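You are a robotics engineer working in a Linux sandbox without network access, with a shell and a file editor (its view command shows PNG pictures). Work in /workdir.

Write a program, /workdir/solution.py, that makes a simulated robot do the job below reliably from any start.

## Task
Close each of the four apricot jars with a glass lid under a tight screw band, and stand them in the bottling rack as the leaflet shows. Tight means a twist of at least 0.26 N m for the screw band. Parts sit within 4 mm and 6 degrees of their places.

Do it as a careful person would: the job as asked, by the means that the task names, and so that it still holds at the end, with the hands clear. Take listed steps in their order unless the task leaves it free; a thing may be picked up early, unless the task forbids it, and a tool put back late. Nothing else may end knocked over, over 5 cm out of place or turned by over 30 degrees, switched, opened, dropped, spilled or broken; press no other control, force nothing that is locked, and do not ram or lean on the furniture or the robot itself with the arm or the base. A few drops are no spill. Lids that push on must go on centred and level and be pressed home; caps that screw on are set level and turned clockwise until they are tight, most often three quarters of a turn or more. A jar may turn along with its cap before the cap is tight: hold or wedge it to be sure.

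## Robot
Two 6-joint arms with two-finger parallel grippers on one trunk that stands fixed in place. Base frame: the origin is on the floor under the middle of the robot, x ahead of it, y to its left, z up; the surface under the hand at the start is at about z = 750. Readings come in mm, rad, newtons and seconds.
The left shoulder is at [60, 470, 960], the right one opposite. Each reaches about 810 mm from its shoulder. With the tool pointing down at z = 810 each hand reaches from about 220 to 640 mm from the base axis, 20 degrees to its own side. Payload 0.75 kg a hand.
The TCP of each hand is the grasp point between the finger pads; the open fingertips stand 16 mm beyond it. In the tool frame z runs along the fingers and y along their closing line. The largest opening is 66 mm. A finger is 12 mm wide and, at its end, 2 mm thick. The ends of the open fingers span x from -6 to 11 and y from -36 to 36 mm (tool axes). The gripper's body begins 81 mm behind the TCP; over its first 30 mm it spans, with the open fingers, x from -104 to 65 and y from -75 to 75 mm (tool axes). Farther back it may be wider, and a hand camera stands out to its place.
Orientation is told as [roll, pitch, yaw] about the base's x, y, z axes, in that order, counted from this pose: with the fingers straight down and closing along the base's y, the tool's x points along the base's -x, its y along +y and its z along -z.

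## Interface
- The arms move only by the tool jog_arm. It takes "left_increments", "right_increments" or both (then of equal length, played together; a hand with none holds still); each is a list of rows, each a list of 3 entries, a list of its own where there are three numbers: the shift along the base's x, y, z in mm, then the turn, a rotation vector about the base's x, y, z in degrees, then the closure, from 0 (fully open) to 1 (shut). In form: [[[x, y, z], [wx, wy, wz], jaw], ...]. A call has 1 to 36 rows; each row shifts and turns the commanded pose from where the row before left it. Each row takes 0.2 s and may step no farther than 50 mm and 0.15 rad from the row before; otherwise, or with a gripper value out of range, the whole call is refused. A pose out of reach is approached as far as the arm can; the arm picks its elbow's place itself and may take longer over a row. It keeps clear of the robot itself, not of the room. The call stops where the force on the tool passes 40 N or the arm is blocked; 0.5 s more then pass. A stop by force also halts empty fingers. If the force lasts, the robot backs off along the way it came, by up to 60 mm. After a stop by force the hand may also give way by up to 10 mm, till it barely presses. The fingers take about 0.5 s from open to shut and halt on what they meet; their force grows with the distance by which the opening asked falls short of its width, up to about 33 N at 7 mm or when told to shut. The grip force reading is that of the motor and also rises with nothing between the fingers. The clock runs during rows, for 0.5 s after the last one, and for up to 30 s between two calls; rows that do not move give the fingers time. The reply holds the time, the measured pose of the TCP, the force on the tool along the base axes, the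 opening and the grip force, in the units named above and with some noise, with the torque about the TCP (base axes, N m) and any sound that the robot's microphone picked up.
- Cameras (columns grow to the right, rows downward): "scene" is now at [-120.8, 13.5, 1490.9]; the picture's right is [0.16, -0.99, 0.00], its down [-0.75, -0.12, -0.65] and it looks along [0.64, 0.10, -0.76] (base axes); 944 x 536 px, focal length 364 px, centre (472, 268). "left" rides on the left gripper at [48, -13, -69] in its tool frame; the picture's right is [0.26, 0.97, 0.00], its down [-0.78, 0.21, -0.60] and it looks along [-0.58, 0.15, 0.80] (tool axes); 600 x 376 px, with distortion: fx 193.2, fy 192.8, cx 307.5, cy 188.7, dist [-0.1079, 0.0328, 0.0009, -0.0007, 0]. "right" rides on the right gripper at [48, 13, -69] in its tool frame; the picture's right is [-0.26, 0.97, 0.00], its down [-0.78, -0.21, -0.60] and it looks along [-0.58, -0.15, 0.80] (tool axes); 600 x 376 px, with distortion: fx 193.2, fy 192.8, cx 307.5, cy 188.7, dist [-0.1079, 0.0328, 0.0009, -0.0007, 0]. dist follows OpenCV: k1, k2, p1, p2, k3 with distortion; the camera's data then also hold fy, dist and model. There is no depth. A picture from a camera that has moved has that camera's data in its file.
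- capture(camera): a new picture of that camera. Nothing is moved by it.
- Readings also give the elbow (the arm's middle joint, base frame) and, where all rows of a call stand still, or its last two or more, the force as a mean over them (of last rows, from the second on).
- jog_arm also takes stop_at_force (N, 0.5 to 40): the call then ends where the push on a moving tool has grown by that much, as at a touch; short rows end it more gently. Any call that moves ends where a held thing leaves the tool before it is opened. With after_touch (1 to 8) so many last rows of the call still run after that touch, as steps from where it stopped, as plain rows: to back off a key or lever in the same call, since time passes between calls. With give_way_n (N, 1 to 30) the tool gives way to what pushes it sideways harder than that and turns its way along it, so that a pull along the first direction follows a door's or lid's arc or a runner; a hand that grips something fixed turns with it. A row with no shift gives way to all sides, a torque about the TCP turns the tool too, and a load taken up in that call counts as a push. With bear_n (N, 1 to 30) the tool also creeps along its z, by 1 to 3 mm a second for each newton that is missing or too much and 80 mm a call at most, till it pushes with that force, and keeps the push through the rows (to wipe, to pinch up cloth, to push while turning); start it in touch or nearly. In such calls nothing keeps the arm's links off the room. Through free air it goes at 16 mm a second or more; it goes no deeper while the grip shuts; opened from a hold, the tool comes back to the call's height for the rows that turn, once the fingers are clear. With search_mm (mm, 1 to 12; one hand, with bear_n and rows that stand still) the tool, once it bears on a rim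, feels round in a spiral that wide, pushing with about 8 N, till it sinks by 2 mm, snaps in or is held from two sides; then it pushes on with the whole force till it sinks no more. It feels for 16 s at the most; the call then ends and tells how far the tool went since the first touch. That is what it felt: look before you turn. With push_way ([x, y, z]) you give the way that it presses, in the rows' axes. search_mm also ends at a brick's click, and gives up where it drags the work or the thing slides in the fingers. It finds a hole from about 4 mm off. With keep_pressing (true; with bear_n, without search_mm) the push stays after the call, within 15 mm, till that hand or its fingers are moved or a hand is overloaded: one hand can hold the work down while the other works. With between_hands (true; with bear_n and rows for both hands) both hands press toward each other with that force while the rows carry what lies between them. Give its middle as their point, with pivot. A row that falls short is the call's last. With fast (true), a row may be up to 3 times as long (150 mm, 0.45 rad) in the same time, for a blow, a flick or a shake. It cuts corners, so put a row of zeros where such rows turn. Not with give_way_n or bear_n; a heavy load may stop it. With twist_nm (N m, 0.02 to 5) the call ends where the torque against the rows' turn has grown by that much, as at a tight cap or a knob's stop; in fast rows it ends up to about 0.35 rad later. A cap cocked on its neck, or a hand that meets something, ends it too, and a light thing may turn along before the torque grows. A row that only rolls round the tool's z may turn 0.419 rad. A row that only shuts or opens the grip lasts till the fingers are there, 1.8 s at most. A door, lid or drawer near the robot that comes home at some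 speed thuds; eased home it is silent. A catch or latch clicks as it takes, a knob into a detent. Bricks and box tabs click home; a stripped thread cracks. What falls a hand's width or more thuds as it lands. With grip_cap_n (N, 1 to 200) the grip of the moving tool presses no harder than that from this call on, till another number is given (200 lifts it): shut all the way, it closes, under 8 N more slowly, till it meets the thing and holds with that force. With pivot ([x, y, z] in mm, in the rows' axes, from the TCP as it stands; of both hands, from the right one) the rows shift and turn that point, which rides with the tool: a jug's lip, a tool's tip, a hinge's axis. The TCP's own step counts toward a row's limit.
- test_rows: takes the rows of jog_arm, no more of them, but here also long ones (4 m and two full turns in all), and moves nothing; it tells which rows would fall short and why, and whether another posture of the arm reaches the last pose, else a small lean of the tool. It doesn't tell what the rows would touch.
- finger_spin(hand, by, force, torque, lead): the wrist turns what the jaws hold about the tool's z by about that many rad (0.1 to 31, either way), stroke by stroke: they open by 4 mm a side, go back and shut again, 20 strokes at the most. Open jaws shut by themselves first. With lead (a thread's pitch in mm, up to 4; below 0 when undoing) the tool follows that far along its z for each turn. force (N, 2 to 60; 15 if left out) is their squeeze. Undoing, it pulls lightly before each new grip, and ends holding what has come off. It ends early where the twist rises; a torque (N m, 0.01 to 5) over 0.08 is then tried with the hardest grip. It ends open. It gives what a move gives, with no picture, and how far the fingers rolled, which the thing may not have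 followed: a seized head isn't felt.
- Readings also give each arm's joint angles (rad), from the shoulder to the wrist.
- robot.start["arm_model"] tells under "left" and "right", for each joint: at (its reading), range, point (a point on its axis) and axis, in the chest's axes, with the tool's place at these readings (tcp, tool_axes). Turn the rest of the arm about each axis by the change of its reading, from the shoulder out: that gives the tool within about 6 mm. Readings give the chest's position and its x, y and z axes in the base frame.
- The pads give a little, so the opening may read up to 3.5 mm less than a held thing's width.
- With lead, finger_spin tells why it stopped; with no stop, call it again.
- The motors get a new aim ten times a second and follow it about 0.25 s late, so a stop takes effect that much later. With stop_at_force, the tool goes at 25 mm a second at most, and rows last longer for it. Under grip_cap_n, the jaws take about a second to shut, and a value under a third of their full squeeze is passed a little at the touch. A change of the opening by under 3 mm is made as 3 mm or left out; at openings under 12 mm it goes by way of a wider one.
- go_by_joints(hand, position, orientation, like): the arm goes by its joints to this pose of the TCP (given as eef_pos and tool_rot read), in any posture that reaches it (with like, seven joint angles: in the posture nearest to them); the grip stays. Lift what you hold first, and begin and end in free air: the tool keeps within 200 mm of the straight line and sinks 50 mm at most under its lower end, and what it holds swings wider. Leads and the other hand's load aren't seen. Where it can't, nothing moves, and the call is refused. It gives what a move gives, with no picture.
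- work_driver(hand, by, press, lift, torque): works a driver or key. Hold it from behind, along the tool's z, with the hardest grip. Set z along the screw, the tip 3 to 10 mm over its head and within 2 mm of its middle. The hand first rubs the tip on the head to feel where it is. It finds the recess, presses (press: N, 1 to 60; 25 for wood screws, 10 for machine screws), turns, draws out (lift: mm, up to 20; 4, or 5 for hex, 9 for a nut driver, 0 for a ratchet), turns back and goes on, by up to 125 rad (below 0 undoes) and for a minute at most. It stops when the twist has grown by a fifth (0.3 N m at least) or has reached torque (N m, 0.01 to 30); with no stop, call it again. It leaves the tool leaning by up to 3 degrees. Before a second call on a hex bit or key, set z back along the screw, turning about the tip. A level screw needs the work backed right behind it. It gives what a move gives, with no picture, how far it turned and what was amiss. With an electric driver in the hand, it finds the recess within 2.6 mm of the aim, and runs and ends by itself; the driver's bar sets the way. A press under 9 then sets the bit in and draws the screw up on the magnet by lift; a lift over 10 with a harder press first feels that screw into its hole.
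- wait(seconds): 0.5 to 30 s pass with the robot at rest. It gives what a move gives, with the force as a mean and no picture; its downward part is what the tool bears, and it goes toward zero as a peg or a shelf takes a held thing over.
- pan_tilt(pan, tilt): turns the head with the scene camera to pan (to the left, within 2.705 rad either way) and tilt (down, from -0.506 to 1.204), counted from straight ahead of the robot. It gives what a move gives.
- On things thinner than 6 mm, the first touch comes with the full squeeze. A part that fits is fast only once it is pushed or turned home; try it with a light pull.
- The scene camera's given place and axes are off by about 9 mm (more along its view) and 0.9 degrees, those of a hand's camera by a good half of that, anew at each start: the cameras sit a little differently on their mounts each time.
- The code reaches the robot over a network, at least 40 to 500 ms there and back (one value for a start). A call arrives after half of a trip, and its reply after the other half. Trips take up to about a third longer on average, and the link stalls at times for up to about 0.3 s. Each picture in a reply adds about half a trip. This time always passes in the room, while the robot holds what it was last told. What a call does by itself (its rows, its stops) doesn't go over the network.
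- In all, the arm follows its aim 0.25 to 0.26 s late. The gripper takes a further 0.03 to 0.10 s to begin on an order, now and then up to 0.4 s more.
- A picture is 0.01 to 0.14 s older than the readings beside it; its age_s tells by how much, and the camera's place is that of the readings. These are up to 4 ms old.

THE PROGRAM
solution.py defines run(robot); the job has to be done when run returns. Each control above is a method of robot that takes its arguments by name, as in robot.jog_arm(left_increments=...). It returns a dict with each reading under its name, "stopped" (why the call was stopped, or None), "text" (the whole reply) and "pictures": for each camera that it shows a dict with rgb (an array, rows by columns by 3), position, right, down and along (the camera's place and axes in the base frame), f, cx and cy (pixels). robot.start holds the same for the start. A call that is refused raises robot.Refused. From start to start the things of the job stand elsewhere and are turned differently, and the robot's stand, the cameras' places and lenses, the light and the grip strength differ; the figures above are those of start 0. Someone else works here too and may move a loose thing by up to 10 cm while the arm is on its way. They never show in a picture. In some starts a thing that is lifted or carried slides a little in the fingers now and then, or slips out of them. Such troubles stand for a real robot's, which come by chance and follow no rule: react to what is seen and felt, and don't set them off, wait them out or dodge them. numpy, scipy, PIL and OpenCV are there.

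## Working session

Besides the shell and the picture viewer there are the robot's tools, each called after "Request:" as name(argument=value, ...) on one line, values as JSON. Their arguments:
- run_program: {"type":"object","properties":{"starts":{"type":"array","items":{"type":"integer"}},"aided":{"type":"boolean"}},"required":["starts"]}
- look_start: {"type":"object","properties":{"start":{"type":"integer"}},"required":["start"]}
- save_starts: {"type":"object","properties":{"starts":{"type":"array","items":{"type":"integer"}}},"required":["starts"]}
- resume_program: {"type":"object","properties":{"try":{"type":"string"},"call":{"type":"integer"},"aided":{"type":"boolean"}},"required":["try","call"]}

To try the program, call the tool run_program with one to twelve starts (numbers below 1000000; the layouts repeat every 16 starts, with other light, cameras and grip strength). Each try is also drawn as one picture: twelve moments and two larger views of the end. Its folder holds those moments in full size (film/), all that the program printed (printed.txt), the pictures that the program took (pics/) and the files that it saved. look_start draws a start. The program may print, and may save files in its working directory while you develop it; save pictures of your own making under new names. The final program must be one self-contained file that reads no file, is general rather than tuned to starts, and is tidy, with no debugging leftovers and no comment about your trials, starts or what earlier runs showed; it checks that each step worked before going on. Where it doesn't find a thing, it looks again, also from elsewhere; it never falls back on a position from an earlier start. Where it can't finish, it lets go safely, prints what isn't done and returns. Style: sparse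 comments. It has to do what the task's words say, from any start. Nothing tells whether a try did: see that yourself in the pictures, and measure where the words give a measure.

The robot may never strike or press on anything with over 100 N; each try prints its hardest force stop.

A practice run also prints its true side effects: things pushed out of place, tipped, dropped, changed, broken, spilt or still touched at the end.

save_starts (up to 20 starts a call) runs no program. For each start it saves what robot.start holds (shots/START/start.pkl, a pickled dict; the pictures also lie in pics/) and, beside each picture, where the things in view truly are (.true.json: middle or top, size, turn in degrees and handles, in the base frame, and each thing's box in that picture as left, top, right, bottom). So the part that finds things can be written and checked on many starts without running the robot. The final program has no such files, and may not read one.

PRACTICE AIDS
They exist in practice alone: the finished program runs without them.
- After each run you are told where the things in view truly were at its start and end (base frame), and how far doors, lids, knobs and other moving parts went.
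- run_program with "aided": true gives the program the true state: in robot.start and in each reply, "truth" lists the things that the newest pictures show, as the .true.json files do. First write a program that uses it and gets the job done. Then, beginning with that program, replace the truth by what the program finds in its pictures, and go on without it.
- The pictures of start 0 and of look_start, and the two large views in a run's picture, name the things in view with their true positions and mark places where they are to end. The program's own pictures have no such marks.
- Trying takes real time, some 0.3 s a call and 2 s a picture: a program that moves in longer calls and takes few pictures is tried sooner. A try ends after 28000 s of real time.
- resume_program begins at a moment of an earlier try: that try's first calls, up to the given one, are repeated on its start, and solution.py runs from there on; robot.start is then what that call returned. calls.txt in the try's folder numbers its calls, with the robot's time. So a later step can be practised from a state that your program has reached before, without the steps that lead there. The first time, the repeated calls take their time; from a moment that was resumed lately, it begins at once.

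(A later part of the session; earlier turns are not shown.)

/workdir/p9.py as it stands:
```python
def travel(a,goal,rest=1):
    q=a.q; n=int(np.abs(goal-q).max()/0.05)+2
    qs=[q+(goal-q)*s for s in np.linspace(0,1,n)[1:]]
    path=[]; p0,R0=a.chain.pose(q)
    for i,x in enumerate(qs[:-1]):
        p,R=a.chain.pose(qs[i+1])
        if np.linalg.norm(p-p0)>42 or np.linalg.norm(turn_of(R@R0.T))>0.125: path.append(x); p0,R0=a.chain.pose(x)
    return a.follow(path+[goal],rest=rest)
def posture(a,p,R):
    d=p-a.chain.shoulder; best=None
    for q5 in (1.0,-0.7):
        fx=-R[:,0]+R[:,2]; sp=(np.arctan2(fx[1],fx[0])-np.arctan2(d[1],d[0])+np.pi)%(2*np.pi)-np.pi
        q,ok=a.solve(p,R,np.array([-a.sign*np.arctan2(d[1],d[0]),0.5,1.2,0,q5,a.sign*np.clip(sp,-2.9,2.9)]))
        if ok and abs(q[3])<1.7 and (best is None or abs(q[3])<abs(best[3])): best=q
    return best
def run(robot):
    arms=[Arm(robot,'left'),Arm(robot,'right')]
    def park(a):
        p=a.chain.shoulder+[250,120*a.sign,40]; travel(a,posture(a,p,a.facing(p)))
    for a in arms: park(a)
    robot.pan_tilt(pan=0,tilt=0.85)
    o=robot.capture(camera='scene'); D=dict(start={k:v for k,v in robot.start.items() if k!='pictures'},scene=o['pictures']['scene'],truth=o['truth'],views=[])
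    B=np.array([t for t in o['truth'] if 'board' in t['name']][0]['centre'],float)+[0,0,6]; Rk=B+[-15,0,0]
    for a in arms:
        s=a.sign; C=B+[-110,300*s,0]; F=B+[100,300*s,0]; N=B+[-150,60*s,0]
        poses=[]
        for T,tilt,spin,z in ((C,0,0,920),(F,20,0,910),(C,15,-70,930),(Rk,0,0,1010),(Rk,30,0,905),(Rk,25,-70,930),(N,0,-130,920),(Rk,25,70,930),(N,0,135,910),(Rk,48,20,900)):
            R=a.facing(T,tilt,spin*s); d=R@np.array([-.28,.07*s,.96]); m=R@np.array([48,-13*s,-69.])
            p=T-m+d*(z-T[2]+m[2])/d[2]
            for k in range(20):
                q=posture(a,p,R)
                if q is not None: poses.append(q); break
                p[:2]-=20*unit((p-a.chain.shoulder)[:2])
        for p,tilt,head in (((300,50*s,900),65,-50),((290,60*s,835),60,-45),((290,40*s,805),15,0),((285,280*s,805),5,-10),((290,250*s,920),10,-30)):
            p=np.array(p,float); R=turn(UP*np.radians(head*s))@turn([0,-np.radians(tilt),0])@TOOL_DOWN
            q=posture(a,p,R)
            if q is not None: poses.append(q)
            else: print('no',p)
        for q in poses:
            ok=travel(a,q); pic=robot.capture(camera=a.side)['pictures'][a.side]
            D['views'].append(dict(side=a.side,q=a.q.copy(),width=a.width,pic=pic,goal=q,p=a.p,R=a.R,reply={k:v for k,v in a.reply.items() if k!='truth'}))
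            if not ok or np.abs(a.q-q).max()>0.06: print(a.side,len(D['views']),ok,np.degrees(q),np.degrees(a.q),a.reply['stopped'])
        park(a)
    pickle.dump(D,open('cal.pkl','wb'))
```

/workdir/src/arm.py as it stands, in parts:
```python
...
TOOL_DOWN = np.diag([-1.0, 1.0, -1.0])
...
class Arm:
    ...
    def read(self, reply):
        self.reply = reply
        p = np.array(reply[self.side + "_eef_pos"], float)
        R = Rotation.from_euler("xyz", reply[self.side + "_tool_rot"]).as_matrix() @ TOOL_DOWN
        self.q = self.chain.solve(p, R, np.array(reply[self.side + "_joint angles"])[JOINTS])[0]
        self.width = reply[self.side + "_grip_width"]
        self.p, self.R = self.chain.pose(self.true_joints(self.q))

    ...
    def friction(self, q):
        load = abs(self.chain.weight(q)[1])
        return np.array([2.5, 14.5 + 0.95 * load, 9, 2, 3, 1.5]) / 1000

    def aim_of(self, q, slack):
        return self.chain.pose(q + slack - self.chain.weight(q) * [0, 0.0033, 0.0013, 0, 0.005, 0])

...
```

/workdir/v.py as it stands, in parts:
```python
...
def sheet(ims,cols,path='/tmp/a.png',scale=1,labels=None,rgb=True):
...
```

Request:
run_program(starts=[36,37,38,39,40,41,42,43,44,45,12,3], aided=true)

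```text
start 36: the program crashed; ended at 9 s after 4 calls; force stops 0; side effects: none; picture: runs/014_start36/film.png
truly, at the start (base frame, mm): apricot preserve jar middle [490.0, 508.0, 792.0], turned 167.0 degrees; glass jar lid middle [615.0, 505.0, 760.0], turned -30.0 degrees; apricot preserve jar middle [702.0, -156.0, 804.0], turned -93.0 degrees; glass jar lid middle [618.0, -113.0, 772.0], turned 17.0 degrees; apricot preserve jar middle [465.0, 261.0, 804.0], turned 89.0 degrees; glass jar lid middle [452.0, 369.0, 772.0], turned -164.0 degrees; apricot preserve jar middle [560.0, -334.0, 789.0], turned 1.0 degrees; glass jar lid middle [684.0, -251.0, 772.0], turned 105.0 degrees; screw band middle [630.0, 420.0, 771.0], turned -90.0 degrees; screw band middle [434.0, -148.0, 771.0], turned -144.0 degrees; screw band middle [607.0, 266.0, 771.0], turned -139.0 degrees; screw band middle [486.0, -266.0, 771.0], turned -146.0 degrees; bottling rack middle [555.0, 90.0, 784.0], turned -90.0 degrees; bottling board middle [570.0, 90.0, 756.0], turned -90.0 degrees; khaki shorts middle [590.0, -425.0, 782.0], its own corners (two of the hem, then the upper outer ends) [[602.0, -378.0, 751.0], [471.0, -388.0, 751.0], [472.0, -492.0, 755.0], [621.0, -517.0, 752.0]], the middle of its top edge [515.0, -445.0, 751.0], 18% lying open
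truly, at the end (base frame, mm): apricot preserve jar middle [490.0, 508.0, 792.0], turned 167.0 degrees; glass jar lid middle [615.0, 505.0, 760.0], turned -30.0 degrees; apricot preserve jar middle [702.0, -156.0, 804.0], turned -93.0 degrees; glass jar lid middle [618.0, -113.0, 772.0], turned 17.0 degrees; apricot preserve jar middle [465.0, 261.0, 804.0], turned 89.0 degrees; glass jar lid middle [452.0, 369.0, 772.0], turned -164.0 degrees; apricot preserve jar middle [560.0, -334.0, 789.0], turned 1.0 degrees; glass jar lid middle [684.0, -251.0, 772.0], turned 105.0 degrees; screw band middle [630.0, 420.0, 771.0], turned -90.0 degrees; screw band middle [434.0, -148.0, 771.0], turned -144.0 degrees; screw band middle [607.0, 266.0, 771.0], turned -139.0 degrees; screw band middle [486.0, -266.0, 771.0], turned -146.0 degrees; khaki shorts middle [590.0, -425.0, 782.0], its own corners (two of the hem, then the upper outer ends) [[602.0, -378.0, 751.0], [471.0, -388.0, 751.0], [472.0, -492.0, 755.0], [621.0, -517.0, 752.0]], the middle of its top edge [515.0, -445.0, 751.0], 18% lying open
Traceback (most recent call last):
  File "solution.py", line 213, in run
    B=np.array([t for t in o['truth'] if 'board' in t['name']][0]['centre'],float)+[0,0,6]; Rk=B+[-15,0,0]
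               ~~~~~~~~~~~~~~~~~~~~~~~~~~~~~~~~~~~~~~~~~~~~~~~^^^
IndexError: list index out of range

start 37: the program crashed; ended at 10 s after 4 calls; force stops 0; side effects: none; picture: runs/014_start37/film.png
truly, at the start (base frame, mm): apricot preserve jar middle [667.0, 238.0, 804.0], turned -131.0 degrees; glass jar lid middle [641.0, 415.0, 760.0], turned 58.0 degrees; apricot preserve jar middle [444.0, -198.0, 804.0], turned 115.0 degrees; glass jar lid middle [684.0, -262.0, 772.0], turned -16.0 degrees; apricot preserve jar middle [533.0, 239.0, 804.0], turned 32.0 degrees; glass jar lid middle [442.0, 212.0, 772.0], turned 72.0 degrees; apricot preserve jar middle [546.0, -244.0, 804.0], turned 66.0 degrees; glass jar lid middle [705.0, -127.0, 772.0], turned 150.0 degrees; screw band middle [630.0, 320.0, 771.0], turned -90.0 degrees; screw band middle [605.0, -347.0, 771.0], turned 17.0 degrees; screw band middle [470.0, 337.0, 771.0], turned 89.0 degrees; screw band middle [519.0, -374.0, 771.0], turned 178.0 degrees; bottling rack middle [555.0, -10.0, 784.0], turned -90.0 degrees; bottling board middle [570.0, -10.0, 756.0], turned -90.0 degrees; khaki shorts middle [591.0, -524.0, 783.0], its own corners (two of the hem, then the upper outer ends) [[601.0, -478.0, 751.0], [472.0, -487.0, 751.0], [473.0, -591.0, 756.0], [621.0, -617.0, 752.0]], the middle of its top edge [515.0, -544.0, 751.0], 18% lying open
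truly, at the end (base frame, mm): apricot preserve jar middle [667.0, 238.0, 804.0], turned -131.0 degrees; glass jar lid middle [641.0, 415.0, 760.0], turned 58.0 degrees; apricot preserve jar middle [444.0, -198.0, 804.0], turned 115.0 degrees; glass jar lid middle [684.0, -262.0, 772.0], turned -16.0 degrees; apricot preserve jar middle [533.0, 239.0, 804.0], turned 32.0 degrees; glass jar lid middle [442.0, 212.0, 772.0], turned 72.0 degrees; apricot preserve jar middle [546.0, -244.0, 804.0], turned 66.0 degrees; glass jar lid middle [705.0, -127.0, 772.0], turned 150.0 degrees; screw band middle [630.0, 320.0, 771.0], turned -90.0 degrees; screw band middle [605.0, -347.0, 771.0], turned 17.0 degrees; screw band middle [470.0, 337.0, 771.0], turned 89.0 degrees; screw band middle [519.0, -374.0, 771.0], turned 178.0 degrees; khaki shorts middle [591.0, -524.0, 783.0], its own corners (two of the hem, then the upper outer ends) [[601.0, -478.0, 751.0], [472.0, -487.0, 751.0], [473.0, -591.0, 756.0], [621.0, -617.0, 752.0]], the middle of its top edge [515.0, -544.0, 751.0], 18% lying open
Traceback (most recent call last):
  File "solution.py", line 213, in run
    B=np.array([t for t in o['truth'] if 'board' in t['name']][0]['centre'],float)+[0,0,6]; Rk=B+[-15,0,0]
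               ~~~~~~~~~~~~~~~~~~~~~~~~~~~~~~~~~~~~~~~~~~~~~~~^^^
IndexError: list index out of range

start 38: the program crashed; ended at 10 s after 4 calls; force stops 0; side effects: none; picture: runs/014_start38/film.png
truly, at the start (base frame, mm): apricot preserve jar middle [613.0, 252.0, 792.0], turned 156.0 degrees; glass jar lid middle [580.0, 85.0, 772.0], turned -90.0 degrees; apricot preserve jar middle [657.0, -470.0, 804.0], turned -6.0 degrees; glass jar lid middle [492.0, -398.0, 772.0], turned 167.0 degrees; apricot preserve jar middle [392.0, 80.0, 804.0], turned 64.0 degrees; glass jar lid middle [506.0, -19.0, 772.0], turned 164.0 degrees; apricot preserve jar middle [640.0, -332.0, 804.0], turned 170.0 degrees; glass jar lid middle [385.0, -383.0, 772.0], turned -179.0 degrees; screw band middle [580.0, 170.0, 771.0], turned -90.0 degrees; screw band middle [679.0, -201.0, 768.0], turned -98.0 degrees; screw band middle [488.0, 81.0, 771.0], turned -34.0 degrees; screw band middle [554.0, -510.0, 771.0], turned -9.0 degrees; bottling rack middle [505.0, -160.0, 784.0], turned -90.0 degrees; bottling board middle [520.0, -160.0, 756.0], turned -90.0 degrees
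truly, at the end (base frame, mm): apricot preserve jar middle [613.0, 252.0, 792.0], turned 156.0 degrees; glass jar lid middle [580.0, 85.0, 772.0], turned -90.0 degrees; apricot preserve jar middle [657.0, -470.0, 804.0], turned -6.0 degrees; glass jar lid middle [492.0, -398.0, 772.0], turned 167.0 degrees; apricot preserve jar middle [392.0, 80.0, 804.0], turned 64.0 degrees; glass jar lid middle [506.0, -19.0, 772.0], turned 164.0 degrees; apricot preserve jar middle [640.0, -332.0, 804.0], turned 170.0 degrees; glass jar lid middle [385.0, -383.0, 772.0], turned -179.0 degrees; screw band middle [580.0, 170.0, 771.0], turned -90.0 degrees; screw band middle [679.0, -201.0, 768.0], turned -98.0 degrees; screw band middle [488.0, 81.0, 771.0], turned -34.0 degrees; screw band middle [554.0, -510.0, 771.0], turned -9.0 degrees; khaki shorts middle [541.0, -673.0, 783.0], its own corners (two of the hem, then the upper outer ends) [[551.0, -628.0, 751.0], [422.0, -637.0, 751.0], [423.0, -741.0, 756.0], [571.0, -767.0, 752.0]], the middle of its top edge [465.0, -694.0, 751.0], 18% lying open
Traceback (most recent call last):
  File "solution.py", line 213, in run
    B=np.array([t for t in o['truth'] if 'board' in t['name']][0]['centre'],float)+[0,0,6]; Rk=B+[-15,0,0]
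               ~~~~~~~~~~~~~~~~~~~~~~~~~~~~~~~~~~~~~~~~~~~~~~~^^^
IndexError: list index out of range

start 39: the program crashed; ended at 11 s after 4 calls; force stops 0; side effects: none; picture: runs/014_start39/film.png
truly, at the start (base frame, mm): apricot preserve jar middle [502.0, 268.0, 804.0], turned -2.0 degrees; glass jar lid middle [552.0, 129.0, 772.0], turned -130.0 degrees; apricot preserve jar middle [666.0, -350.0, 804.0], turned 180.0 degrees; glass jar lid middle [483.0, -440.0, 768.0], turned 170.0 degrees; apricot preserve jar middle [520.0, 360.0, 792.0], turned 47.0 degrees; glass jar lid middle [422.0, 353.0, 760.0], turned 169.0 degrees; apricot preserve jar middle [669.0, -142.0, 804.0], turned 29.0 degrees; glass jar lid middle [522.0, -333.0, 772.0], turned 36.0 degrees; screw band middle [580.0, 270.0, 771.0], turned -90.0 degrees; screw band middle [614.0, -267.0, 771.0], turned -134.0 degrees; screw band middle [408.0, 156.0, 771.0], turned 58.0 degrees; screw band middle [376.0, -239.0, 771.0], turned 44.0 degrees; bottling rack middle [505.0, -60.0, 784.0], turned -90.0 degrees; bottling board middle [520.0, -60.0, 756.0], turned -90.0 degrees; khaki shorts middle [541.0, -574.0, 784.0], its own corners (two of the hem, then the upper outer ends) [[551.0, -528.0, 751.0], [422.0, -537.0, 751.0], [423.0, -641.0, 756.0], [571.0, -667.0, 752.0]], the middle of its top edge [465.0, -594.0, 751.0], 18% lying open
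truly, at the end (base frame, mm): apricot preserve jar middle [502.0, 268.0, 804.0], turned -2.0 degrees; glass jar lid middle [552.0, 129.0, 772.0], turned -130.0 degrees; apricot preserve jar middle [666.0, -350.0, 804.0], turned 180.0 degrees; glass jar lid middle [483.0, -440.0, 768.0], turned 170.0 degrees; apricot preserve jar middle [520.0, 360.0, 792.0], turned 47.0 degrees; glass jar lid middle [422.0, 353.0, 760.0], turned 169.0 degrees; apricot preserve jar middle [669.0, -142.0, 804.0], turned 29.0 degrees; glass jar lid middle [522.0, -333.0, 772.0], turned 36.0 degrees; screw band middle [580.0, 270.0, 771.0], turned -90.0 degrees; screw band middle [614.0, -267.0, 771.0], turned -134.0 degrees; screw band middle [408.0, 156.0, 771.0], turned 58.0 degrees; screw band middle [376.0, -239.0, 771.0], turned 44.0 degrees; khaki shorts middle [541.0, -574.0, 784.0], its own corners (two of the hem, then the upper outer ends) [[551.0, -528.0, 751.0], [422.0, -537.0, 751.0], [423.0, -641.0, 756.0], [571.0, -667.0, 752.0]], the middle of its top edge [465.0, -594.0, 751.0], 18% lying open
Traceback (most recent call last):
  File "solution.py", line 213, in run
    B=np.array([t for t in o['truth'] if 'board' in t['name']][0]['centre'],float)+[0,0,6]; Rk=B+[-15,0,0]
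               ~~~~~~~~~~~~~~~~~~~~~~~~~~~~~~~~~~~~~~~~~~~~~~~^^^
IndexError: list index out of range

start 40: the program crashed; ended at 9 s after 4 calls; force stops 0; side effects: none; picture: runs/014_start40/film.png
truly, at the start (base frame, mm): apricot preserve jar middle [515.0, 410.0, 792.0], turned -80.0 degrees; glass jar lid middle [605.0, 132.0, 772.0], turned -162.0 degrees; apricot preserve jar middle [497.0, -227.0, 804.0], turned 98.0 degrees; glass jar lid middle [379.0, -296.0, 772.0], turned -169.0 degrees; apricot preserve jar middle [517.0, 150.0, 804.0], turned -63.0 degrees; glass jar lid middle [392.0, 203.0, 772.0], turned 152.0 degrees; apricot preserve jar middle [537.0, -342.0, 804.0], turned 146.0 degrees; glass jar lid middle [654.0, -172.0, 772.0], turned -162.0 degrees; screw band middle [580.0, 320.0, 771.0], turned -90.0 degrees; screw band middle [675.0, -292.0, 769.0], turned -132.0 degrees; screw band middle [464.0, 295.0, 771.0], turned 1.0 degrees; screw band middle [391.0, -187.0, 771.0], turned 18.0 degrees; bottling rack middle [505.0, -10.0, 784.0], turned -90.0 degrees; bottling board middle [520.0, -10.0, 756.0], turned -90.0 degrees; khaki shorts middle [541.0, -524.0, 783.0], its own corners (two of the hem, then the upper outer ends) [[551.0, -478.0, 751.0], [422.0, -487.0, 751.0], [423.0, -591.0, 756.0], [571.0, -617.0, 752.0]], the middle of its top edge [465.0, -544.0, 751.0], 18% lying open
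truly, at the end (base frame, mm): apricot preserve jar middle [515.0, 410.0, 792.0], turned -80.0 degrees; glass jar lid middle [605.0, 132.0, 772.0], turned -162.0 degrees; apricot preserve jar middle [497.0, -227.0, 804.0], turned 98.0 degrees; glass jar lid middle [379.0, -296.0, 772.0], turned -169.0 degrees; apricot preserve jar middle [517.0, 150.0, 804.0], turned -63.0 degrees; glass jar lid middle [392.0, 203.0, 772.0], turned 152.0 degrees; apricot preserve jar middle [537.0, -342.0, 804.0], turned 146.0 degrees; glass jar lid middle [654.0, -172.0, 772.0], turned -162.0 degrees; screw band middle [580.0, 320.0, 771.0], turned -90.0 degrees; screw band middle [675.0, -292.0, 769.0], turned -132.0 degrees; screw band middle [464.0, 295.0, 771.0], turned 1.0 degrees; screw band middle [391.0, -187.0, 771.0], turned 18.0 degrees; khaki shorts middle [541.0, -524.0, 783.0], its own corners (two of the hem, then the upper outer ends) [[551.0, -478.0, 751.0], [422.0, -487.0, 751.0], [423.0, -591.0, 756.0], [571.0, -617.0, 752.0]], the middle of its top edge [465.0, -544.0, 751.0], 18% lying open
Traceback (most recent call last):
  File "solution.py", line 213, in run
    B=np.array([t for t in o['truth'] if 'board' in t['name']][0]['centre'],float)+[0,0,6]; Rk=B+[-15,0,0]
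               ~~~~~~~~~~~~~~~~~~~~~~~~~~~~~~~~~~~~~~~~~~~~~~~^^^
IndexError: list index out of range

start 41: the program crashed; ended at 10 s after 4 calls; force stops 0; side effects: none; picture: runs/014_start41/film.png
truly, at the start (base frame, mm): apricot preserve jar middle [623.0, 242.0, 804.0], turned 32.0 degrees; glass jar lid middle [522.0, 293.0, 772.0], turned 106.0 degrees; apricot preserve jar middle [666.0, 47.0, 804.0], turned -3.0 degrees; glass jar lid middle [616.0, -140.0, 772.0], turned -4.0 degrees; apricot preserve jar middle [404.0, 207.0, 804.0], turned -101.0 degrees; glass jar lid middle [501.0, 393.0, 772.0], turned 61.0 degrees; apricot preserve jar middle [475.0, -120.0, 804.0], turned -90.0 degrees; glass jar lid middle [450.0, -215.0, 772.0], turned 27.0 degrees; screw band middle [580.0, 370.0, 771.0], turned -90.0 degrees; screw band middle [613.0, -297.0, 771.0], turned -77.0 degrees; screw band middle [389.0, 292.0, 771.0], turned -1.0 degrees; screw band middle [377.0, -127.0, 771.0], turned 20.0 degrees; bottling rack middle [505.0, 40.0, 784.0], turned -90.0 degrees; bottling board middle [520.0, 40.0, 756.0], turned -90.0 degrees; khaki shorts middle [541.0, -473.0, 783.0], its own corners (two of the hem, then the upper outer ends) [[551.0, -428.0, 751.0], [422.0, -437.0, 751.0], [423.0, -541.0, 756.0], [571.0, -567.0, 752.0]], the middle of its top edge [465.0, -494.0, 751.0], 18% lying open
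truly, at the end (base frame, mm): apricot preserve jar middle [623.0, 242.0, 804.0], turned 32.0 degrees; glass jar lid middle [522.0, 293.0, 772.0], turned 106.0 degrees; apricot preserve jar middle [666.0, 47.0, 804.0], turned -3.0 degrees; glass jar lid middle [616.0, -140.0, 772.0], turned -4.0 degrees; apricot preserve jar middle [404.0, 207.0, 804.0], turned -101.0 degrees; glass jar lid middle [501.0, 393.0, 772.0], turned 61.0 degrees; apricot preserve jar middle [475.0, -120.0, 804.0], turned -90.0 degrees; glass jar lid middle [450.0, -215.0, 772.0], turned 27.0 degrees; screw band middle [580.0, 370.0, 771.0], turned -90.0 degrees; screw band middle [613.0, -297.0, 771.0], turned -77.0 degrees; screw band middle [389.0, 292.0, 771.0], turned -1.0 degrees; screw band middle [377.0, -127.0, 771.0], turned 20.0 degrees; khaki shorts middle [541.0, -473.0, 783.0], its own corners (two of the hem, then the upper outer ends) [[551.0, -428.0, 751.0], [422.0, -437.0, 751.0], [423.0, -541.0, 756.0], [571.0, -567.0, 752.0]], the middle of its top edge [465.0, -494.0, 751.0], 18% lying open
Traceback (most recent call last):
  File "solution.py", line 213, in run
    B=np.array([t for t in o['truth'] if 'board' in t['name']][0]['centre'],float)+[0,0,6]; Rk=B+[-15,0,0]
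               ~~~~~~~~~~~~~~~~~~~~~~~~~~~~~~~~~~~~~~~~~~~~~~~^^^
IndexError: list index out of range

start 42: the program crashed; ended at 9 s after 4 calls; force stops 0; side effects: none; picture: runs/014_start42/film.png
truly, at the start (base frame, mm): apricot preserve jar middle [498.0, 372.0, 804.0], turned 86.0 degrees; glass jar lid middle [552.0, 500.0, 760.0], turned 130.0 degrees; apricot preserve jar middle [513.0, -76.0, 804.0], turned -109.0 degrees; glass jar lid middle [514.0, -210.0, 772.0], turned 148.0 degrees; apricot preserve jar middle [657.0, 76.0, 804.0], turned -11.0 degrees; glass jar lid middle [414.0, 469.0, 768.0], turned 36.0 degrees; apricot preserve jar middle [392.0, -139.0, 804.0], turned -33.0 degrees; glass jar lid middle [376.0, 157.0, 772.0], turned 97.0 degrees; screw band middle [580.0, 420.0, 771.0], turned -90.0 degrees; screw band middle [638.0, -276.0, 771.0], turned 60.0 degrees; screw band middle [383.0, 298.0, 771.0], turned 147.0 degrees; screw band middle [655.0, -53.0, 771.0], turned 95.0 degrees; bottling rack middle [505.0, 90.0, 784.0], turned -90.0 degrees; bottling board middle [520.0, 90.0, 756.0], turned -90.0 degrees; khaki shorts middle [541.0, -423.0, 783.0], its own corners (two of the hem, then the upper outer ends) [[551.0, -378.0, 751.0], [422.0, -387.0, 751.0], [423.0, -491.0, 756.0], [571.0, -517.0, 752.0]], the middle of its top edge [465.0, -444.0, 751.0], 18% lying open
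truly, at the end (base frame, mm): apricot preserve jar middle [498.0, 372.0, 804.0], turned 86.0 degrees; glass jar lid middle [552.0, 500.0, 760.0], turned 130.0 degrees; apricot preserve jar middle [513.0, -76.0, 804.0], turned -109.0 degrees; glass jar lid middle [514.0, -210.0, 772.0], turned 148.0 degrees; apricot preserve jar middle [657.0, 76.0, 804.0], turned -11.0 degrees; glass jar lid middle [414.0, 469.0, 768.0], turned 36.0 degrees; apricot preserve jar middle [392.0, -139.0, 804.0], turned -33.0 degrees; glass jar lid middle [376.0, 157.0, 772.0], turned 97.0 degrees; screw band middle [580.0, 420.0, 771.0], turned -90.0 degrees; screw band middle [638.0, -276.0, 771.0], turned 60.0 degrees; screw band middle [383.0, 298.0, 771.0], turned 147.0 degrees; screw band middle [655.0, -53.0, 771.0], turned 95.0 degrees; khaki shorts middle [541.0, -423.0, 783.0], its own corners (two of the hem, then the upper outer ends) [[551.0, -378.0, 751.0], [422.0, -387.0, 751.0], [423.0, -491.0, 756.0], [571.0, -517.0, 752.0]], the middle of its top edge [465.0, -444.0, 751.0], 18% lying open
Traceback (most recent call last):
  File "solution.py", line 213, in run
    B=np.array([t for t in o['truth'] if 'board' in t['name']][0]['centre'],float)+[0,0,6]; Rk=B+[-15,0,0]
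               ~~~~~~~~~~~~~~~~~~~~~~~~~~~~~~~~~~~~~~~~~~~~~~~^^^
IndexError: list index out of range

start 43: the program crashed; ended at 10 s after 4 calls; force stops 0; side effects: none; picture: runs/014_start43/film.png
truly, at the start (base frame, mm): apricot preserve jar middle [607.0, 259.0, 804.0], turned -90.0 degrees; glass jar lid middle [507.0, 466.0, 770.0], turned -2.0 degrees; apricot preserve jar middle [619.0, -68.0, 804.0], turned 93.0 degrees; glass jar lid middle [385.0, -276.0, 772.0], turned -52.0 degrees; apricot preserve jar middle [508.0, 253.0, 804.0], turned -177.0 degrees; glass jar lid middle [380.0, 278.0, 772.0], turned 112.0 degrees; apricot preserve jar middle [379.0, -158.0, 804.0], turned 7.0 degrees; glass jar lid middle [575.0, -169.0, 772.0], turned -89.0 degrees; screw band middle [580.0, 420.0, 771.0], turned -90.0 degrees; screw band middle [556.0, -253.0, 771.0], turned -132.0 degrees; screw band middle [406.0, 403.0, 771.0], turned 41.0 degrees; screw band middle [392.0, -60.0, 771.0], turned -23.0 degrees; bottling rack middle [505.0, 90.0, 784.0], turned -90.0 degrees; bottling board middle [520.0, 90.0, 756.0], turned -90.0 degrees; khaki shorts middle [541.0, -424.0, 783.0], its own corners (two of the hem, then the upper outer ends) [[551.0, -378.0, 751.0], [422.0, -387.0, 751.0], [423.0, -491.0, 756.0], [571.0, -517.0, 752.0]], the middle of its top edge [465.0, -444.0, 751.0], 18% lying open
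truly, at the end (base frame, mm): apricot preserve jar middle [607.0, 259.0, 804.0], turned -90.0 degrees; glass jar lid middle [507.0, 466.0, 770.0], turned -2.0 degrees; apricot preserve jar middle [619.0, -68.0, 804.0], turned 93.0 degrees; glass jar lid middle [385.0, -276.0, 772.0], turned -52.0 degrees; apricot preserve jar middle [508.0, 253.0, 804.0], turned -177.0 degrees; glass jar lid middle [380.0, 278.0, 772.0], turned 112.0 degrees; apricot preserve jar middle [379.0, -158.0, 804.0], turned 7.0 degrees; glass jar lid middle [575.0, -169.0, 772.0], turned -89.0 degrees; screw band middle [580.0, 420.0, 771.0], turned -90.0 degrees; screw band middle [556.0, -253.0, 771.0], turned -132.0 degrees; screw band middle [406.0, 403.0, 771.0], turned 41.0 degrees; screw band middle [392.0, -60.0, 771.0], turned -23.0 degrees; khaki shorts middle [541.0, -424.0, 783.0], its own corners (two of the hem, then the upper outer ends) [[551.0, -378.0, 751.0], [422.0, -387.0, 751.0], [423.0, -491.0, 756.0], [571.0, -517.0, 752.0]], the middle of its top edge [465.0, -444.0, 751.0], 18% lying open
Traceback (most recent call last):
  File "solution.py", line 213, in run
    B=np.array([t for t in o['truth'] if 'board' in t['name']][0]['centre'],float)+[0,0,6]; Rk=B+[-15,0,0]
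               ~~~~~~~~~~~~~~~~~~~~~~~~~~~~~~~~~~~~~~~~~~~~~~~^^^
IndexError: list index out of range

start 44: the program crashed; ended at 10 s after 4 calls; force stops 0; side effects: none; picture: runs/014_start44/film.png
truly, at the start (base frame, mm): apricot preserve jar middle [514.0, 346.0, 792.0], turned -93.0 degrees; glass jar lid middle [386.0, 174.0, 772.0], turned 24.0 degrees; apricot preserve jar middle [654.0, -69.0, 804.0], turned -21.0 degrees; glass jar lid middle [658.0, -264.0, 772.0], turned 162.0 degrees; apricot preserve jar middle [583.0, 157.0, 804.0], turned -119.0 degrees; glass jar lid middle [469.0, 232.0, 772.0], turned 176.0 degrees; apricot preserve jar middle [526.0, -374.0, 804.0], turned -175.0 degrees; glass jar lid middle [644.0, -192.0, 772.0], turned -4.0 degrees; screw band middle [580.0, 270.0, 771.0], turned -90.0 degrees; screw band middle [643.0, -374.0, 771.0], turned 175.0 degrees; screw band middle [389.0, 314.0, 767.0], turned -25.0 degrees; screw band middle [393.0, -348.0, 771.0], turned -145.0 degrees; bottling rack middle [505.0, -60.0, 784.0], turned -90.0 degrees; bottling board middle [520.0, -60.0, 756.0], turned -90.0 degrees
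truly, at the end (base frame, mm): apricot preserve jar middle [514.0, 346.0, 792.0], turned -93.0 degrees; glass jar lid middle [386.0, 174.0, 772.0], turned 24.0 degrees; apricot preserve jar middle [654.0, -69.0, 804.0], turned -21.0 degrees; glass jar lid middle [658.0, -264.0, 772.0], turned 162.0 degrees; apricot preserve jar middle [583.0, 157.0, 804.0], turned -119.0 degrees; glass jar lid middle [469.0, 232.0, 772.0], turned 176.0 degrees; apricot preserve jar middle [526.0, -374.0, 804.0], turned -175.0 degrees; glass jar lid middle [644.0, -192.0, 772.0], turned -4.0 degrees; screw band middle [580.0, 270.0, 771.0], turned -90.0 degrees; screw band middle [643.0, -374.0, 771.0], turned 175.0 degrees; screw band middle [389.0, 314.0, 767.0], turned -25.0 degrees; screw band middle [393.0, -348.0, 771.0], turned -145.0 degrees; khaki shorts middle [541.0, -573.0, 783.0], its own corners (two of the hem, then the upper outer ends) [[551.0, -528.0, 751.0], [422.0, -537.0, 751.0], [423.0, -641.0, 756.0], [571.0, -667.0, 752.0]], the middle of its top edge [465.0, -594.0, 751.0], 18% lying open
Traceback (most recent call last):
  File "solution.py", line 213, in run
    B=np.array([t for t in o['truth'] if 'board' in t['name']][0]['centre'],float)+[0,0,6]; Rk=B+[-15,0,0]
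               ~~~~~~~~~~~~~~~~~~~~~~~~~~~~~~~~~~~~~~~~~~~~~~~^^^
IndexError: list index out of range

start 45: the program crashed; ended at 9 s after 4 calls; force stops 0; side effects: none; picture: runs/014_start45/film.png
truly, at the start (base frame, mm): apricot preserve jar middle [397.0, 486.0, 778.0], turned 178.0 degrees; glass jar lid middle [555.0, 289.0, 772.0], turned -53.0 degrees; apricot preserve jar middle [377.0, -268.0, 804.0], turned 20.0 degrees; glass jar lid middle [494.0, -285.0, 772.0], turned 165.0 degrees; apricot preserve jar middle [429.0, 191.0, 804.0], turned -119.0 degrees; glass jar lid middle [618.0, 462.0, 760.0], turned 114.0 degrees; apricot preserve jar middle [457.0, -105.0, 804.0], turned 85.0 degrees; glass jar lid middle [657.0, -103.0, 772.0], turned 94.0 degrees; screw band middle [580.0, 370.0, 771.0], turned -90.0 degrees; screw band middle [561.0, -111.0, 771.0], turned 140.0 degrees; screw band middle [420.0, 306.0, 771.0], turned -167.0 degrees; screw band middle [660.0, -184.0, 771.0], turned 81.0 degrees; bottling rack middle [505.0, 40.0, 784.0], turned -90.0 degrees; bottling board middle [520.0, 40.0, 756.0], turned -90.0 degrees
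truly, at the end (base frame, mm): apricot preserve jar middle [397.0, 486.0, 778.0], turned 178.0 degrees; glass jar lid middle [555.0, 289.0, 772.0], turned -53.0 degrees; apricot preserve jar middle [377.0, -268.0, 804.0], turned 20.0 degrees; glass jar lid middle [494.0, -285.0, 772.0], turned 165.0 degrees; apricot preserve jar middle [429.0, 191.0, 804.0], turned -119.0 degrees; glass jar lid middle [618.0, 462.0, 760.0], turned 114.0 degrees; apricot preserve jar middle [457.0, -105.0, 804.0], turned 85.0 degrees; glass jar lid middle [657.0, -103.0, 772.0], turned 94.0 degrees; screw band middle [580.0, 370.0, 771.0], turned -90.0 degrees; screw band middle [561.0, -111.0, 771.0], turned 140.0 degrees; screw band middle [420.0, 306.0, 771.0], turned -167.0 degrees; screw band middle [660.0, -184.0, 771.0], turned 81.0 degrees; khaki shorts middle [541.0, -474.0, 783.0], its own corners (two of the hem, then the upper outer ends) [[551.0, -428.0, 751.0], [422.0, -437.0, 751.0], [423.0, -541.0, 756.0], [571.0, -567.0, 752.0]], the middle of its top edge [465.0, -494.0, 751.0], 18% lying open
Traceback (most recent call last):
  File "solution.py", line 213, in run
    B=np.array([t for t in o['truth'] if 'board' in t['name']][0]['centre'],float)+[0,0,6]; Rk=B+[-15,0,0]
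               ~~~~~~~~~~~~~~~~~~~~~~~~~~~~~~~~~~~~~~~~~~~~~~~^^^
IndexError: list index out of range

start 12: the program crashed; ended at 9 s after 4 calls; force stops 0; side effects: none; picture: runs/014_start12/film.png
truly, at the start (base frame, mm): apricot preserve jar middle [514.0, 346.0, 792.0], turned -93.0 degrees; glass jar lid middle [386.0, 174.0, 772.0], turned 24.0 degrees; apricot preserve jar middle [654.0, -69.0, 804.0], turned -21.0 degrees; glass jar lid middle [658.0, -264.0, 772.0], turned 162.0 degrees; apricot preserve jar middle [583.0, 157.0, 804.0], turned -119.0 degrees; glass jar lid middle [469.0, 232.0, 772.0], turned 176.0 degrees; apricot preserve jar middle [526.0, -374.0, 804.0], turned -175.0 degrees; glass jar lid middle [644.0, -192.0, 772.0], turned -4.0 degrees; screw band middle [580.0, 270.0, 771.0], turned -90.0 degrees; screw band middle [643.0, -374.0, 771.0], turned 175.0 degrees; screw band middle [390.0, 314.0, 767.0], turned -25.0 degrees; screw band middle [393.0, -348.0, 771.0], turned -145.0 degrees; bottling rack middle [505.0, -60.0, 784.0], turned -90.0 degrees; bottling board middle [520.0, -60.0, 756.0], turned -90.0 degrees; khaki shorts middle [541.0, -574.0, 783.0], its own corners (two of the hem, then the upper outer ends) [[551.0, -528.0, 751.0], [422.0, -537.0, 751.0], [423.0, -641.0, 756.0], [571.0, -667.0, 752.0]], the middle of its top edge [465.0, -594.0, 751.0], 18% lying open
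truly, at the end (base frame, mm): apricot preserve jar middle [514.0, 346.0, 792.0], turned -93.0 degrees; glass jar lid middle [386.0, 174.0, 772.0], turned 24.0 degrees; apricot preserve jar middle [654.0, -69.0, 804.0], turned -21.0 degrees; glass jar lid middle [658.0, -264.0, 772.0], turned 162.0 degrees; apricot preserve jar middle [583.0, 157.0, 804.0], turned -119.0 degrees; glass jar lid middle [469.0, 232.0, 772.0], turned 176.0 degrees; apricot preserve jar middle [526.0, -374.0, 804.0], turned -175.0 degrees; glass jar lid middle [644.0, -192.0, 772.0], turned -4.0 degrees; screw band middle [580.0, 270.0, 771.0], turned -90.0 degrees; screw band middle [643.0, -374.0, 771.0], turned 175.0 degrees; screw band middle [390.0, 314.0, 767.0], turned -25.0 degrees; screw band middle [393.0, -348.0, 771.0], turned -145.0 degrees; khaki shorts middle [541.0, -574.0, 783.0], its own corners (two of the hem, then the upper outer ends) [[551.0, -528.0, 751.0], [422.0, -537.0, 751.0], [423.0, -641.0, 756.0], [571.0, -667.0, 752.0]], the middle of its top edge [465.0, -594.0, 751.0], 18% lying open
Traceback (most recent call last):
  File "solution.py", line 213, in run
    B=np.array([t for t in o['truth'] if 'board' in t['name']][0]['centre'],float)+[0,0,6]; Rk=B+[-15,0,0]
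               ~~~~~~~~~~~~~~~~~~~~~~~~~~~~~~~~~~~~~~~~~~~~~~~^^^
IndexError: list index out of range

start 3: the program crashed; ended at 10 s after 4 calls; force stops 0; side effects: none; picture: runs/014_start3/film.png
truly, at the start (base frame, mm): apricot preserve jar middle [636.0, 257.0, 804.0], turned 3.0 degrees; glass jar lid middle [573.0, 502.0, 760.0], turned -84.0 degrees; apricot preserve jar middle [667.0, -163.0, 804.0], turned -160.0 degrees; glass jar lid middle [463.0, -155.0, 772.0], turned -91.0 degrees; apricot preserve jar middle [475.0, 250.0, 804.0], turned -90.0 degrees; glass jar lid middle [508.0, 329.0, 772.0], turned -135.0 degrees; apricot preserve jar middle [475.0, -70.0, 804.0], turned -90.0 degrees; glass jar lid middle [595.0, -75.0, 772.0], turned -124.0 degrees; screw band middle [580.0, 420.0, 771.0], turned -90.0 degrees; screw band middle [382.0, -204.0, 771.0], turned 55.0 degrees; screw band middle [474.0, 457.0, 771.0], turned -44.0 degrees; screw band middle [501.0, -266.0, 771.0], turned -72.0 degrees; bottling rack middle [505.0, 90.0, 784.0], turned -90.0 degrees; bottling board middle [520.0, 90.0, 756.0], turned -90.0 degrees
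truly, at the end (base frame, mm): apricot preserve jar middle [636.0, 257.0, 804.0], turned 3.0 degrees; glass jar lid middle [573.0, 502.0, 760.0], turned -84.0 degrees; apricot preserve jar middle [667.0, -163.0, 804.0], turned -160.0 degrees; glass jar lid middle [463.0, -155.0, 772.0], turned -91.0 degrees; apricot preserve jar middle [475.0, 250.0, 804.0], turned -90.0 degrees; glass jar lid middle [508.0, 329.0, 772.0], turned -135.0 degrees; apricot preserve jar middle [475.0, -70.0, 804.0], turned -90.0 degrees; glass jar lid middle [595.0, -75.0, 772.0], turned -124.0 degrees; screw band middle [580.0, 420.0, 771.0], turned -90.0 degrees; screw band middle [382.0, -204.0, 771.0], turned 55.0 degrees; screw band middle [474.0, 457.0, 771.0], turned -44.0 degrees; screw band middle [501.0, -266.0, 771.0], turned -72.0 degrees; khaki shorts middle [541.0, -424.0, 783.0], its own corners (two of the hem, then the upper outer ends) [[551.0, -378.0, 751.0], [422.0, -387.0, 751.0], [423.0, -491.0, 756.0], [571.0, -517.0, 752.0]], the middle of its top edge [465.0, -444.0, 751.0], 18% lying open
Traceback (most recent call last):
  File "solution.py", line 213, in run
    B=np.array([t for t in o['truth'] if 'board' in t['name']][0]['centre'],float)+[0,0,6]; Rk=B+[-15,0,0]
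               ~~~~~~~~~~~~~~~~~~~~~~~~~~~~~~~~~~~~~~~~~~~~~~~^^^
IndexError: list index out of range
```

```bash
cd /workdir; rm -rf runs/014_*; sed -i "s/B=np.array(\[t for t in o\['truth'\]/B=np.array([t for t in robot.start['truth']/" p9.py; cat src/arm.py src/dev.py p9.py > solution.py
```

```text
(no output)
```

Request:
run_program(starts=[36], aided=true)

```text
start 36: the program ran to its end; ended at 124 s after 68 calls; force stops 0; side effects: none; picture: runs/015_start36/film.png
truly, at the start (base frame, mm): apricot preserve jar middle [490.0, 508.0, 792.0], turned 167.0 degrees; glass jar lid middle [615.0, 505.0, 760.0], turned -30.0 degrees; apricot preserve jar middle [702.0, -156.0, 804.0], turned -93.0 degrees; glass jar lid middle [618.0, -113.0, 772.0], turned 17.0 degrees; apricot preserve jar middle [465.0, 261.0, 804.0], turned 89.0 degrees; glass jar lid middle [452.0, 369.0, 772.0], turned -164.0 degrees; apricot preserve jar middle [560.0, -334.0, 789.0], turned 1.0 degrees; glass jar lid middle [684.0, -251.0, 772.0], turned 105.0 degrees; screw band middle [630.0, 420.0, 771.0], turned -90.0 degrees; screw band middle [434.0, -148.0, 771.0], turned -144.0 degrees; screw band middle [607.0, 266.0, 771.0], turned -139.0 degrees; screw band middle [486.0, -266.0, 771.0], turned -146.0 degrees; bottling rack middle [555.0, 90.0, 784.0], turned -90.0 degrees; bottling board middle [570.0, 90.0, 756.0], turned -90.0 degrees; khaki shorts middle [590.0, -425.0, 782.0], its own corners (two of the hem, then the upper outer ends) [[602.0, -378.0, 751.0], [471.0, -388.0, 751.0], [472.0, -492.0, 755.0], [621.0, -517.0, 752.0]], the middle of its top edge [515.0, -445.0, 751.0], 18% lying open
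truly, at the end (base frame, mm): apricot preserve jar middle [490.0, 508.0, 792.0], turned 167.0 degrees; glass jar lid middle [615.0, 505.0, 760.0], turned -30.0 degrees; apricot preserve jar middle [702.0, -156.0, 804.0], turned -93.0 degrees; glass jar lid middle [618.0, -113.0, 772.0], turned 17.0 degrees; apricot preserve jar middle [465.0, 261.0, 804.0], turned 89.0 degrees; glass jar lid middle [452.0, 369.0, 772.0], turned -164.0 degrees; apricot preserve jar middle [560.0, -334.0, 789.0], turned 1.0 degrees; glass jar lid middle [684.0, -251.0, 772.0], turned 105.0 degrees; screw band middle [630.0, 420.0, 771.0], turned -90.0 degrees; screw band middle [434.0, -148.0, 771.0], turned -144.0 degrees; screw band middle [607.0, 266.0, 771.0], turned -139.0 degrees; screw band middle [486.0, -266.0, 771.0], turned -146.0 degrees; khaki shorts middle [590.0, -425.0, 782.0], its own corners (two of the hem, then the upper outer ends) [[602.0, -378.0, 751.0], [471.0, -388.0, 751.0], [472.0, -492.0, 755.0], [621.0, -517.0, 752.0]], the middle of its top edge [515.0, -445.0, 751.0], 18% lying open
left 11 True [ 66.3  15.7 130.1  27.8 -32.9 -16.9] [ 65.4  11.8 129.9 -43.9   1.7  66.2] None
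right 28 True [ 67.5  35.   90.3 -18.1  50.2  78.5] [ 68.9  27.8 118.2  22.9 -12.9   8.5] None
right 29 True [ 42.    8.8 135.5  -5.   31.6  36.1] [ 61.1  21.7 124.3  10.9  -0.1  20. ] None
```

```bash
cd /workdir; grep -B1 go_by runs/005_start0/calls.txt | head -24 | tr '\n' ';'; echo; head -24 runs/015_start36/calls.txt | tr '\n' ';'; python3 -c "
import pickle; from v import *
D=pickle.load(open('runs/015_start36/cal.pkl','rb'))
sheet([v['pic']['rgb'] for v in D['views'][:15]],5,scale=0.6)"
```

```text
1 3.6 s jog_arm;2 7.1 s jog_arm;3 8.4 s pan_tilt;4 8.5 s capture;5 11.1 s jog_arm;6 11.2 s capture;7 13.0 s jog_arm;8 13.1 s capture;9 16.4 s jog_arm;10 16.6 s capture;11 19.7 s jog_arm;12 19.8 s capture;13 21.9 s jog_arm;14 22.1 s capture;15 25.6 s jog_arm;16 25.7 s capture;17 29.8 s jog_arm;18 30.0 s capture;19 36.7 s jog_arm;20 39.4 s jog_arm;21 39.5 s capture;22 43.4 s jog_arm;23 43.6 s capture;24 50.1 s jog_arm;
```

View /tmp/a.png

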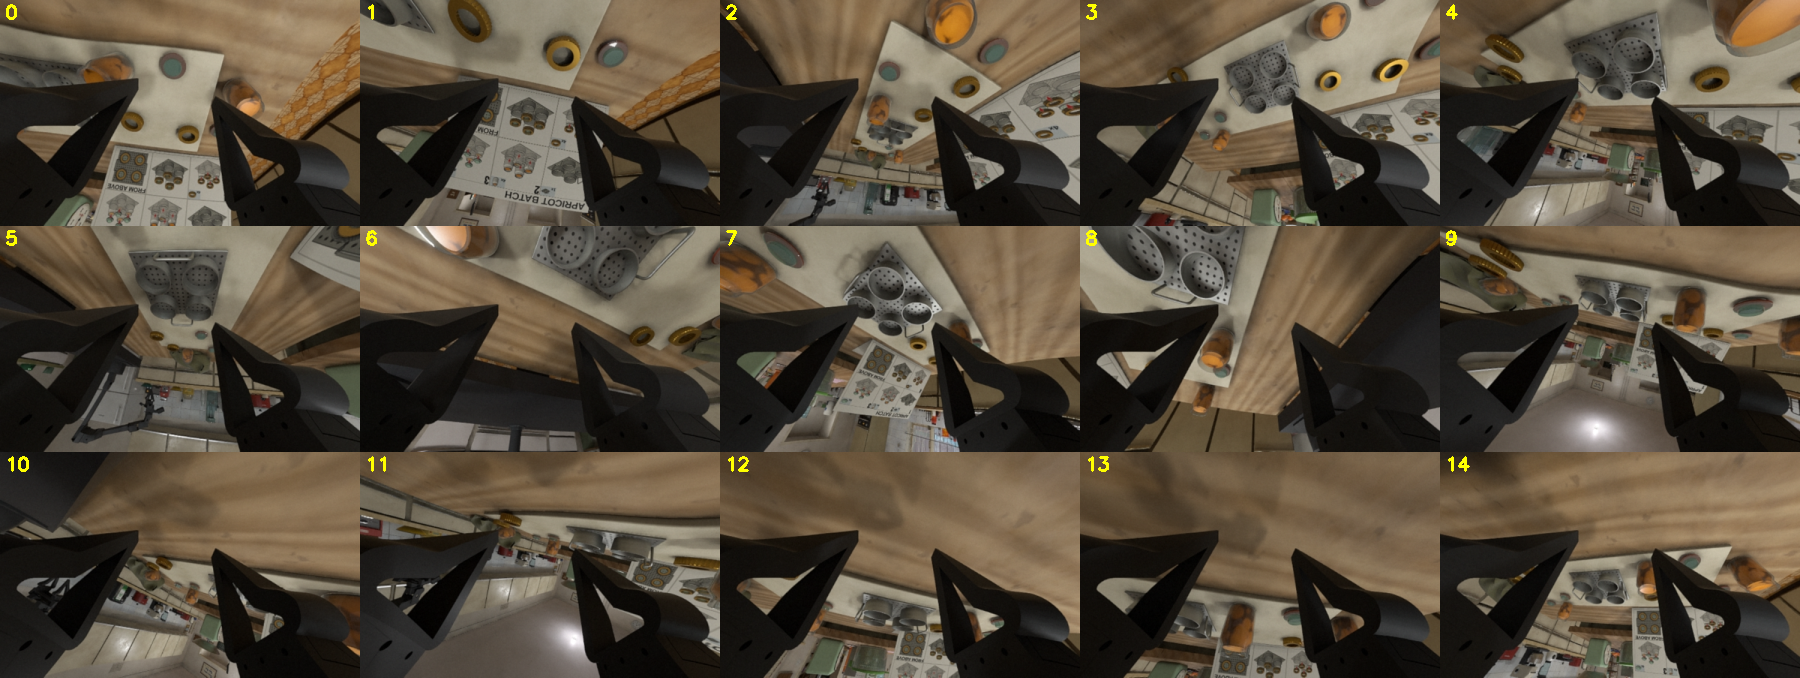

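```bash
cd /workdir; python3 - <<'EOF'
s=open('p9.py').read()
i=s.index('def posture')
s='''def travel(a,goal,rest=1):
    slack=np.sign(goal-a.q)*a.friction(goal); p,R=a.aim_of(goal,slack)
    try: a.read(a.robot.go_by_joints(hand=a.side,position=p.tolist(),orientation=Rotation.from_matrix(R@TOOL_DOWN).as_euler('xyz').tolist(),like=np.insert(goal,2,0).tolist()))
    except a.robot.Refused as e: print('refused',np.degrees(a.q),np.degrees(goal),e); return False
    band=a.friction(a.q); a.slack=np.clip(slack+goal-a.q,-band,band)
    return not a.reply['stopped']
'''+s[i:]
s=s.replace("goal=q,p=a.p","goal=q,p=a.p").replace("            if not ok or","            if '-v' and D['views'][-1]['reply']['clock']<0: pass\n            if not ok or")
open('p9.py','w').write(s)
EOF
cat src/arm.py src/dev.py p9.py > solution.py
```

```text
(no output)
```

Request:
run_program(starts=[37], aided=true)

```text
start 37: the program ran to its end; ended at 76 s after 66 calls; force stops 0; side effects: none; picture: runs/016_start37/film.png
truly, at the start (base frame, mm): apricot preserve jar middle [667.0, 238.0, 804.0], turned -131.0 degrees; glass jar lid middle [641.0, 415.0, 760.0], turned 58.0 degrees; apricot preserve jar middle [444.0, -198.0, 804.0], turned 115.0 degrees; glass jar lid middle [684.0, -262.0, 772.0], turned -16.0 degrees; apricot preserve jar middle [533.0, 239.0, 804.0], turned 32.0 degrees; glass jar lid middle [442.0, 212.0, 772.0], turned 72.0 degrees; apricot preserve jar middle [546.0, -244.0, 804.0], turned 66.0 degrees; glass jar lid middle [705.0, -127.0, 772.0], turned 150.0 degrees; screw band middle [630.0, 320.0, 771.0], turned -90.0 degrees; screw band middle [605.0, -347.0, 771.0], turned 17.0 degrees; screw band middle [470.0, 337.0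, 771.0], turned 89.0 degrees; screw band middle [519.0, -374.0, 771.0], turned 178.0 degrees; bottling rack middle [555.0, -10.0, 784.0], turned -90.0 degrees; bottling board middle [570.0, -10.0, 756.0], turned -90.0 degrees; khaki shorts middle [591.0, -524.0, 783.0], its own corners (two of the hem, then the upper outer ends) [[601.0, -478.0, 751.0], [472.0, -487.0, 751.0], [473.0, -591.0, 756.0], [621.0, -617.0, 752.0]], the middle of its top edge [515.0, -544.0, 751.0], 18% lying open
truly, at the end (base frame, mm): apricot preserve jar middle [667.0, 238.0, 804.0], turned -131.0 degrees; glass jar lid middle [641.0, 415.0, 760.0], turned 58.0 degrees; apricot preserve jar middle [444.0, -198.0, 804.0], turned 115.0 degrees; glass jar lid middle [684.0, -262.0, 772.0], turned -16.0 degrees; apricot preserve jar middle [533.0, 239.0, 804.0], turned 32.0 degrees; glass jar lid middle [442.0, 212.0, 772.0], turned 72.0 degrees; apricot preserve jar middle [546.0, -244.0, 804.0], turned 66.0 degrees; glass jar lid middle [705.0, -127.0, 772.0], turned 150.0 degrees; screw band middle [630.0, 320.0, 771.0], turned -90.0 degrees; screw band middle [605.0, -347.0, 771.0], turned 17.0 degrees; screw band middle [470.0, 337.0, 771.0], turned 89.0 degrees; screw band middle [519.0, -374.0, 771.0], turned 178.0 degrees; khaki shorts middle [591.0, -524.0, 783.0], its own corners (two of the hem, then the upper outer ends) [[601.0, -478.0, 751.0], [472.0, -487.0, 751.0], [473.0, -591.0, 756.0], [621.0, -617.0, 752.0]], the middle of its top edge [515.0, -544.0, 751.0], 18% lying open
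refused [ 69.2  24.8 130.1  34.7 -37.9 -16. ] [ 67.5  35.   90.3 -18.1  50.3  78.5] it found no way there; nothing moved
left 13 False [ 67.5  35.   90.3 -18.1  50.3  78.5] [ 69.2  24.8 130.1  34.7 -37.9 -16. ] None
```

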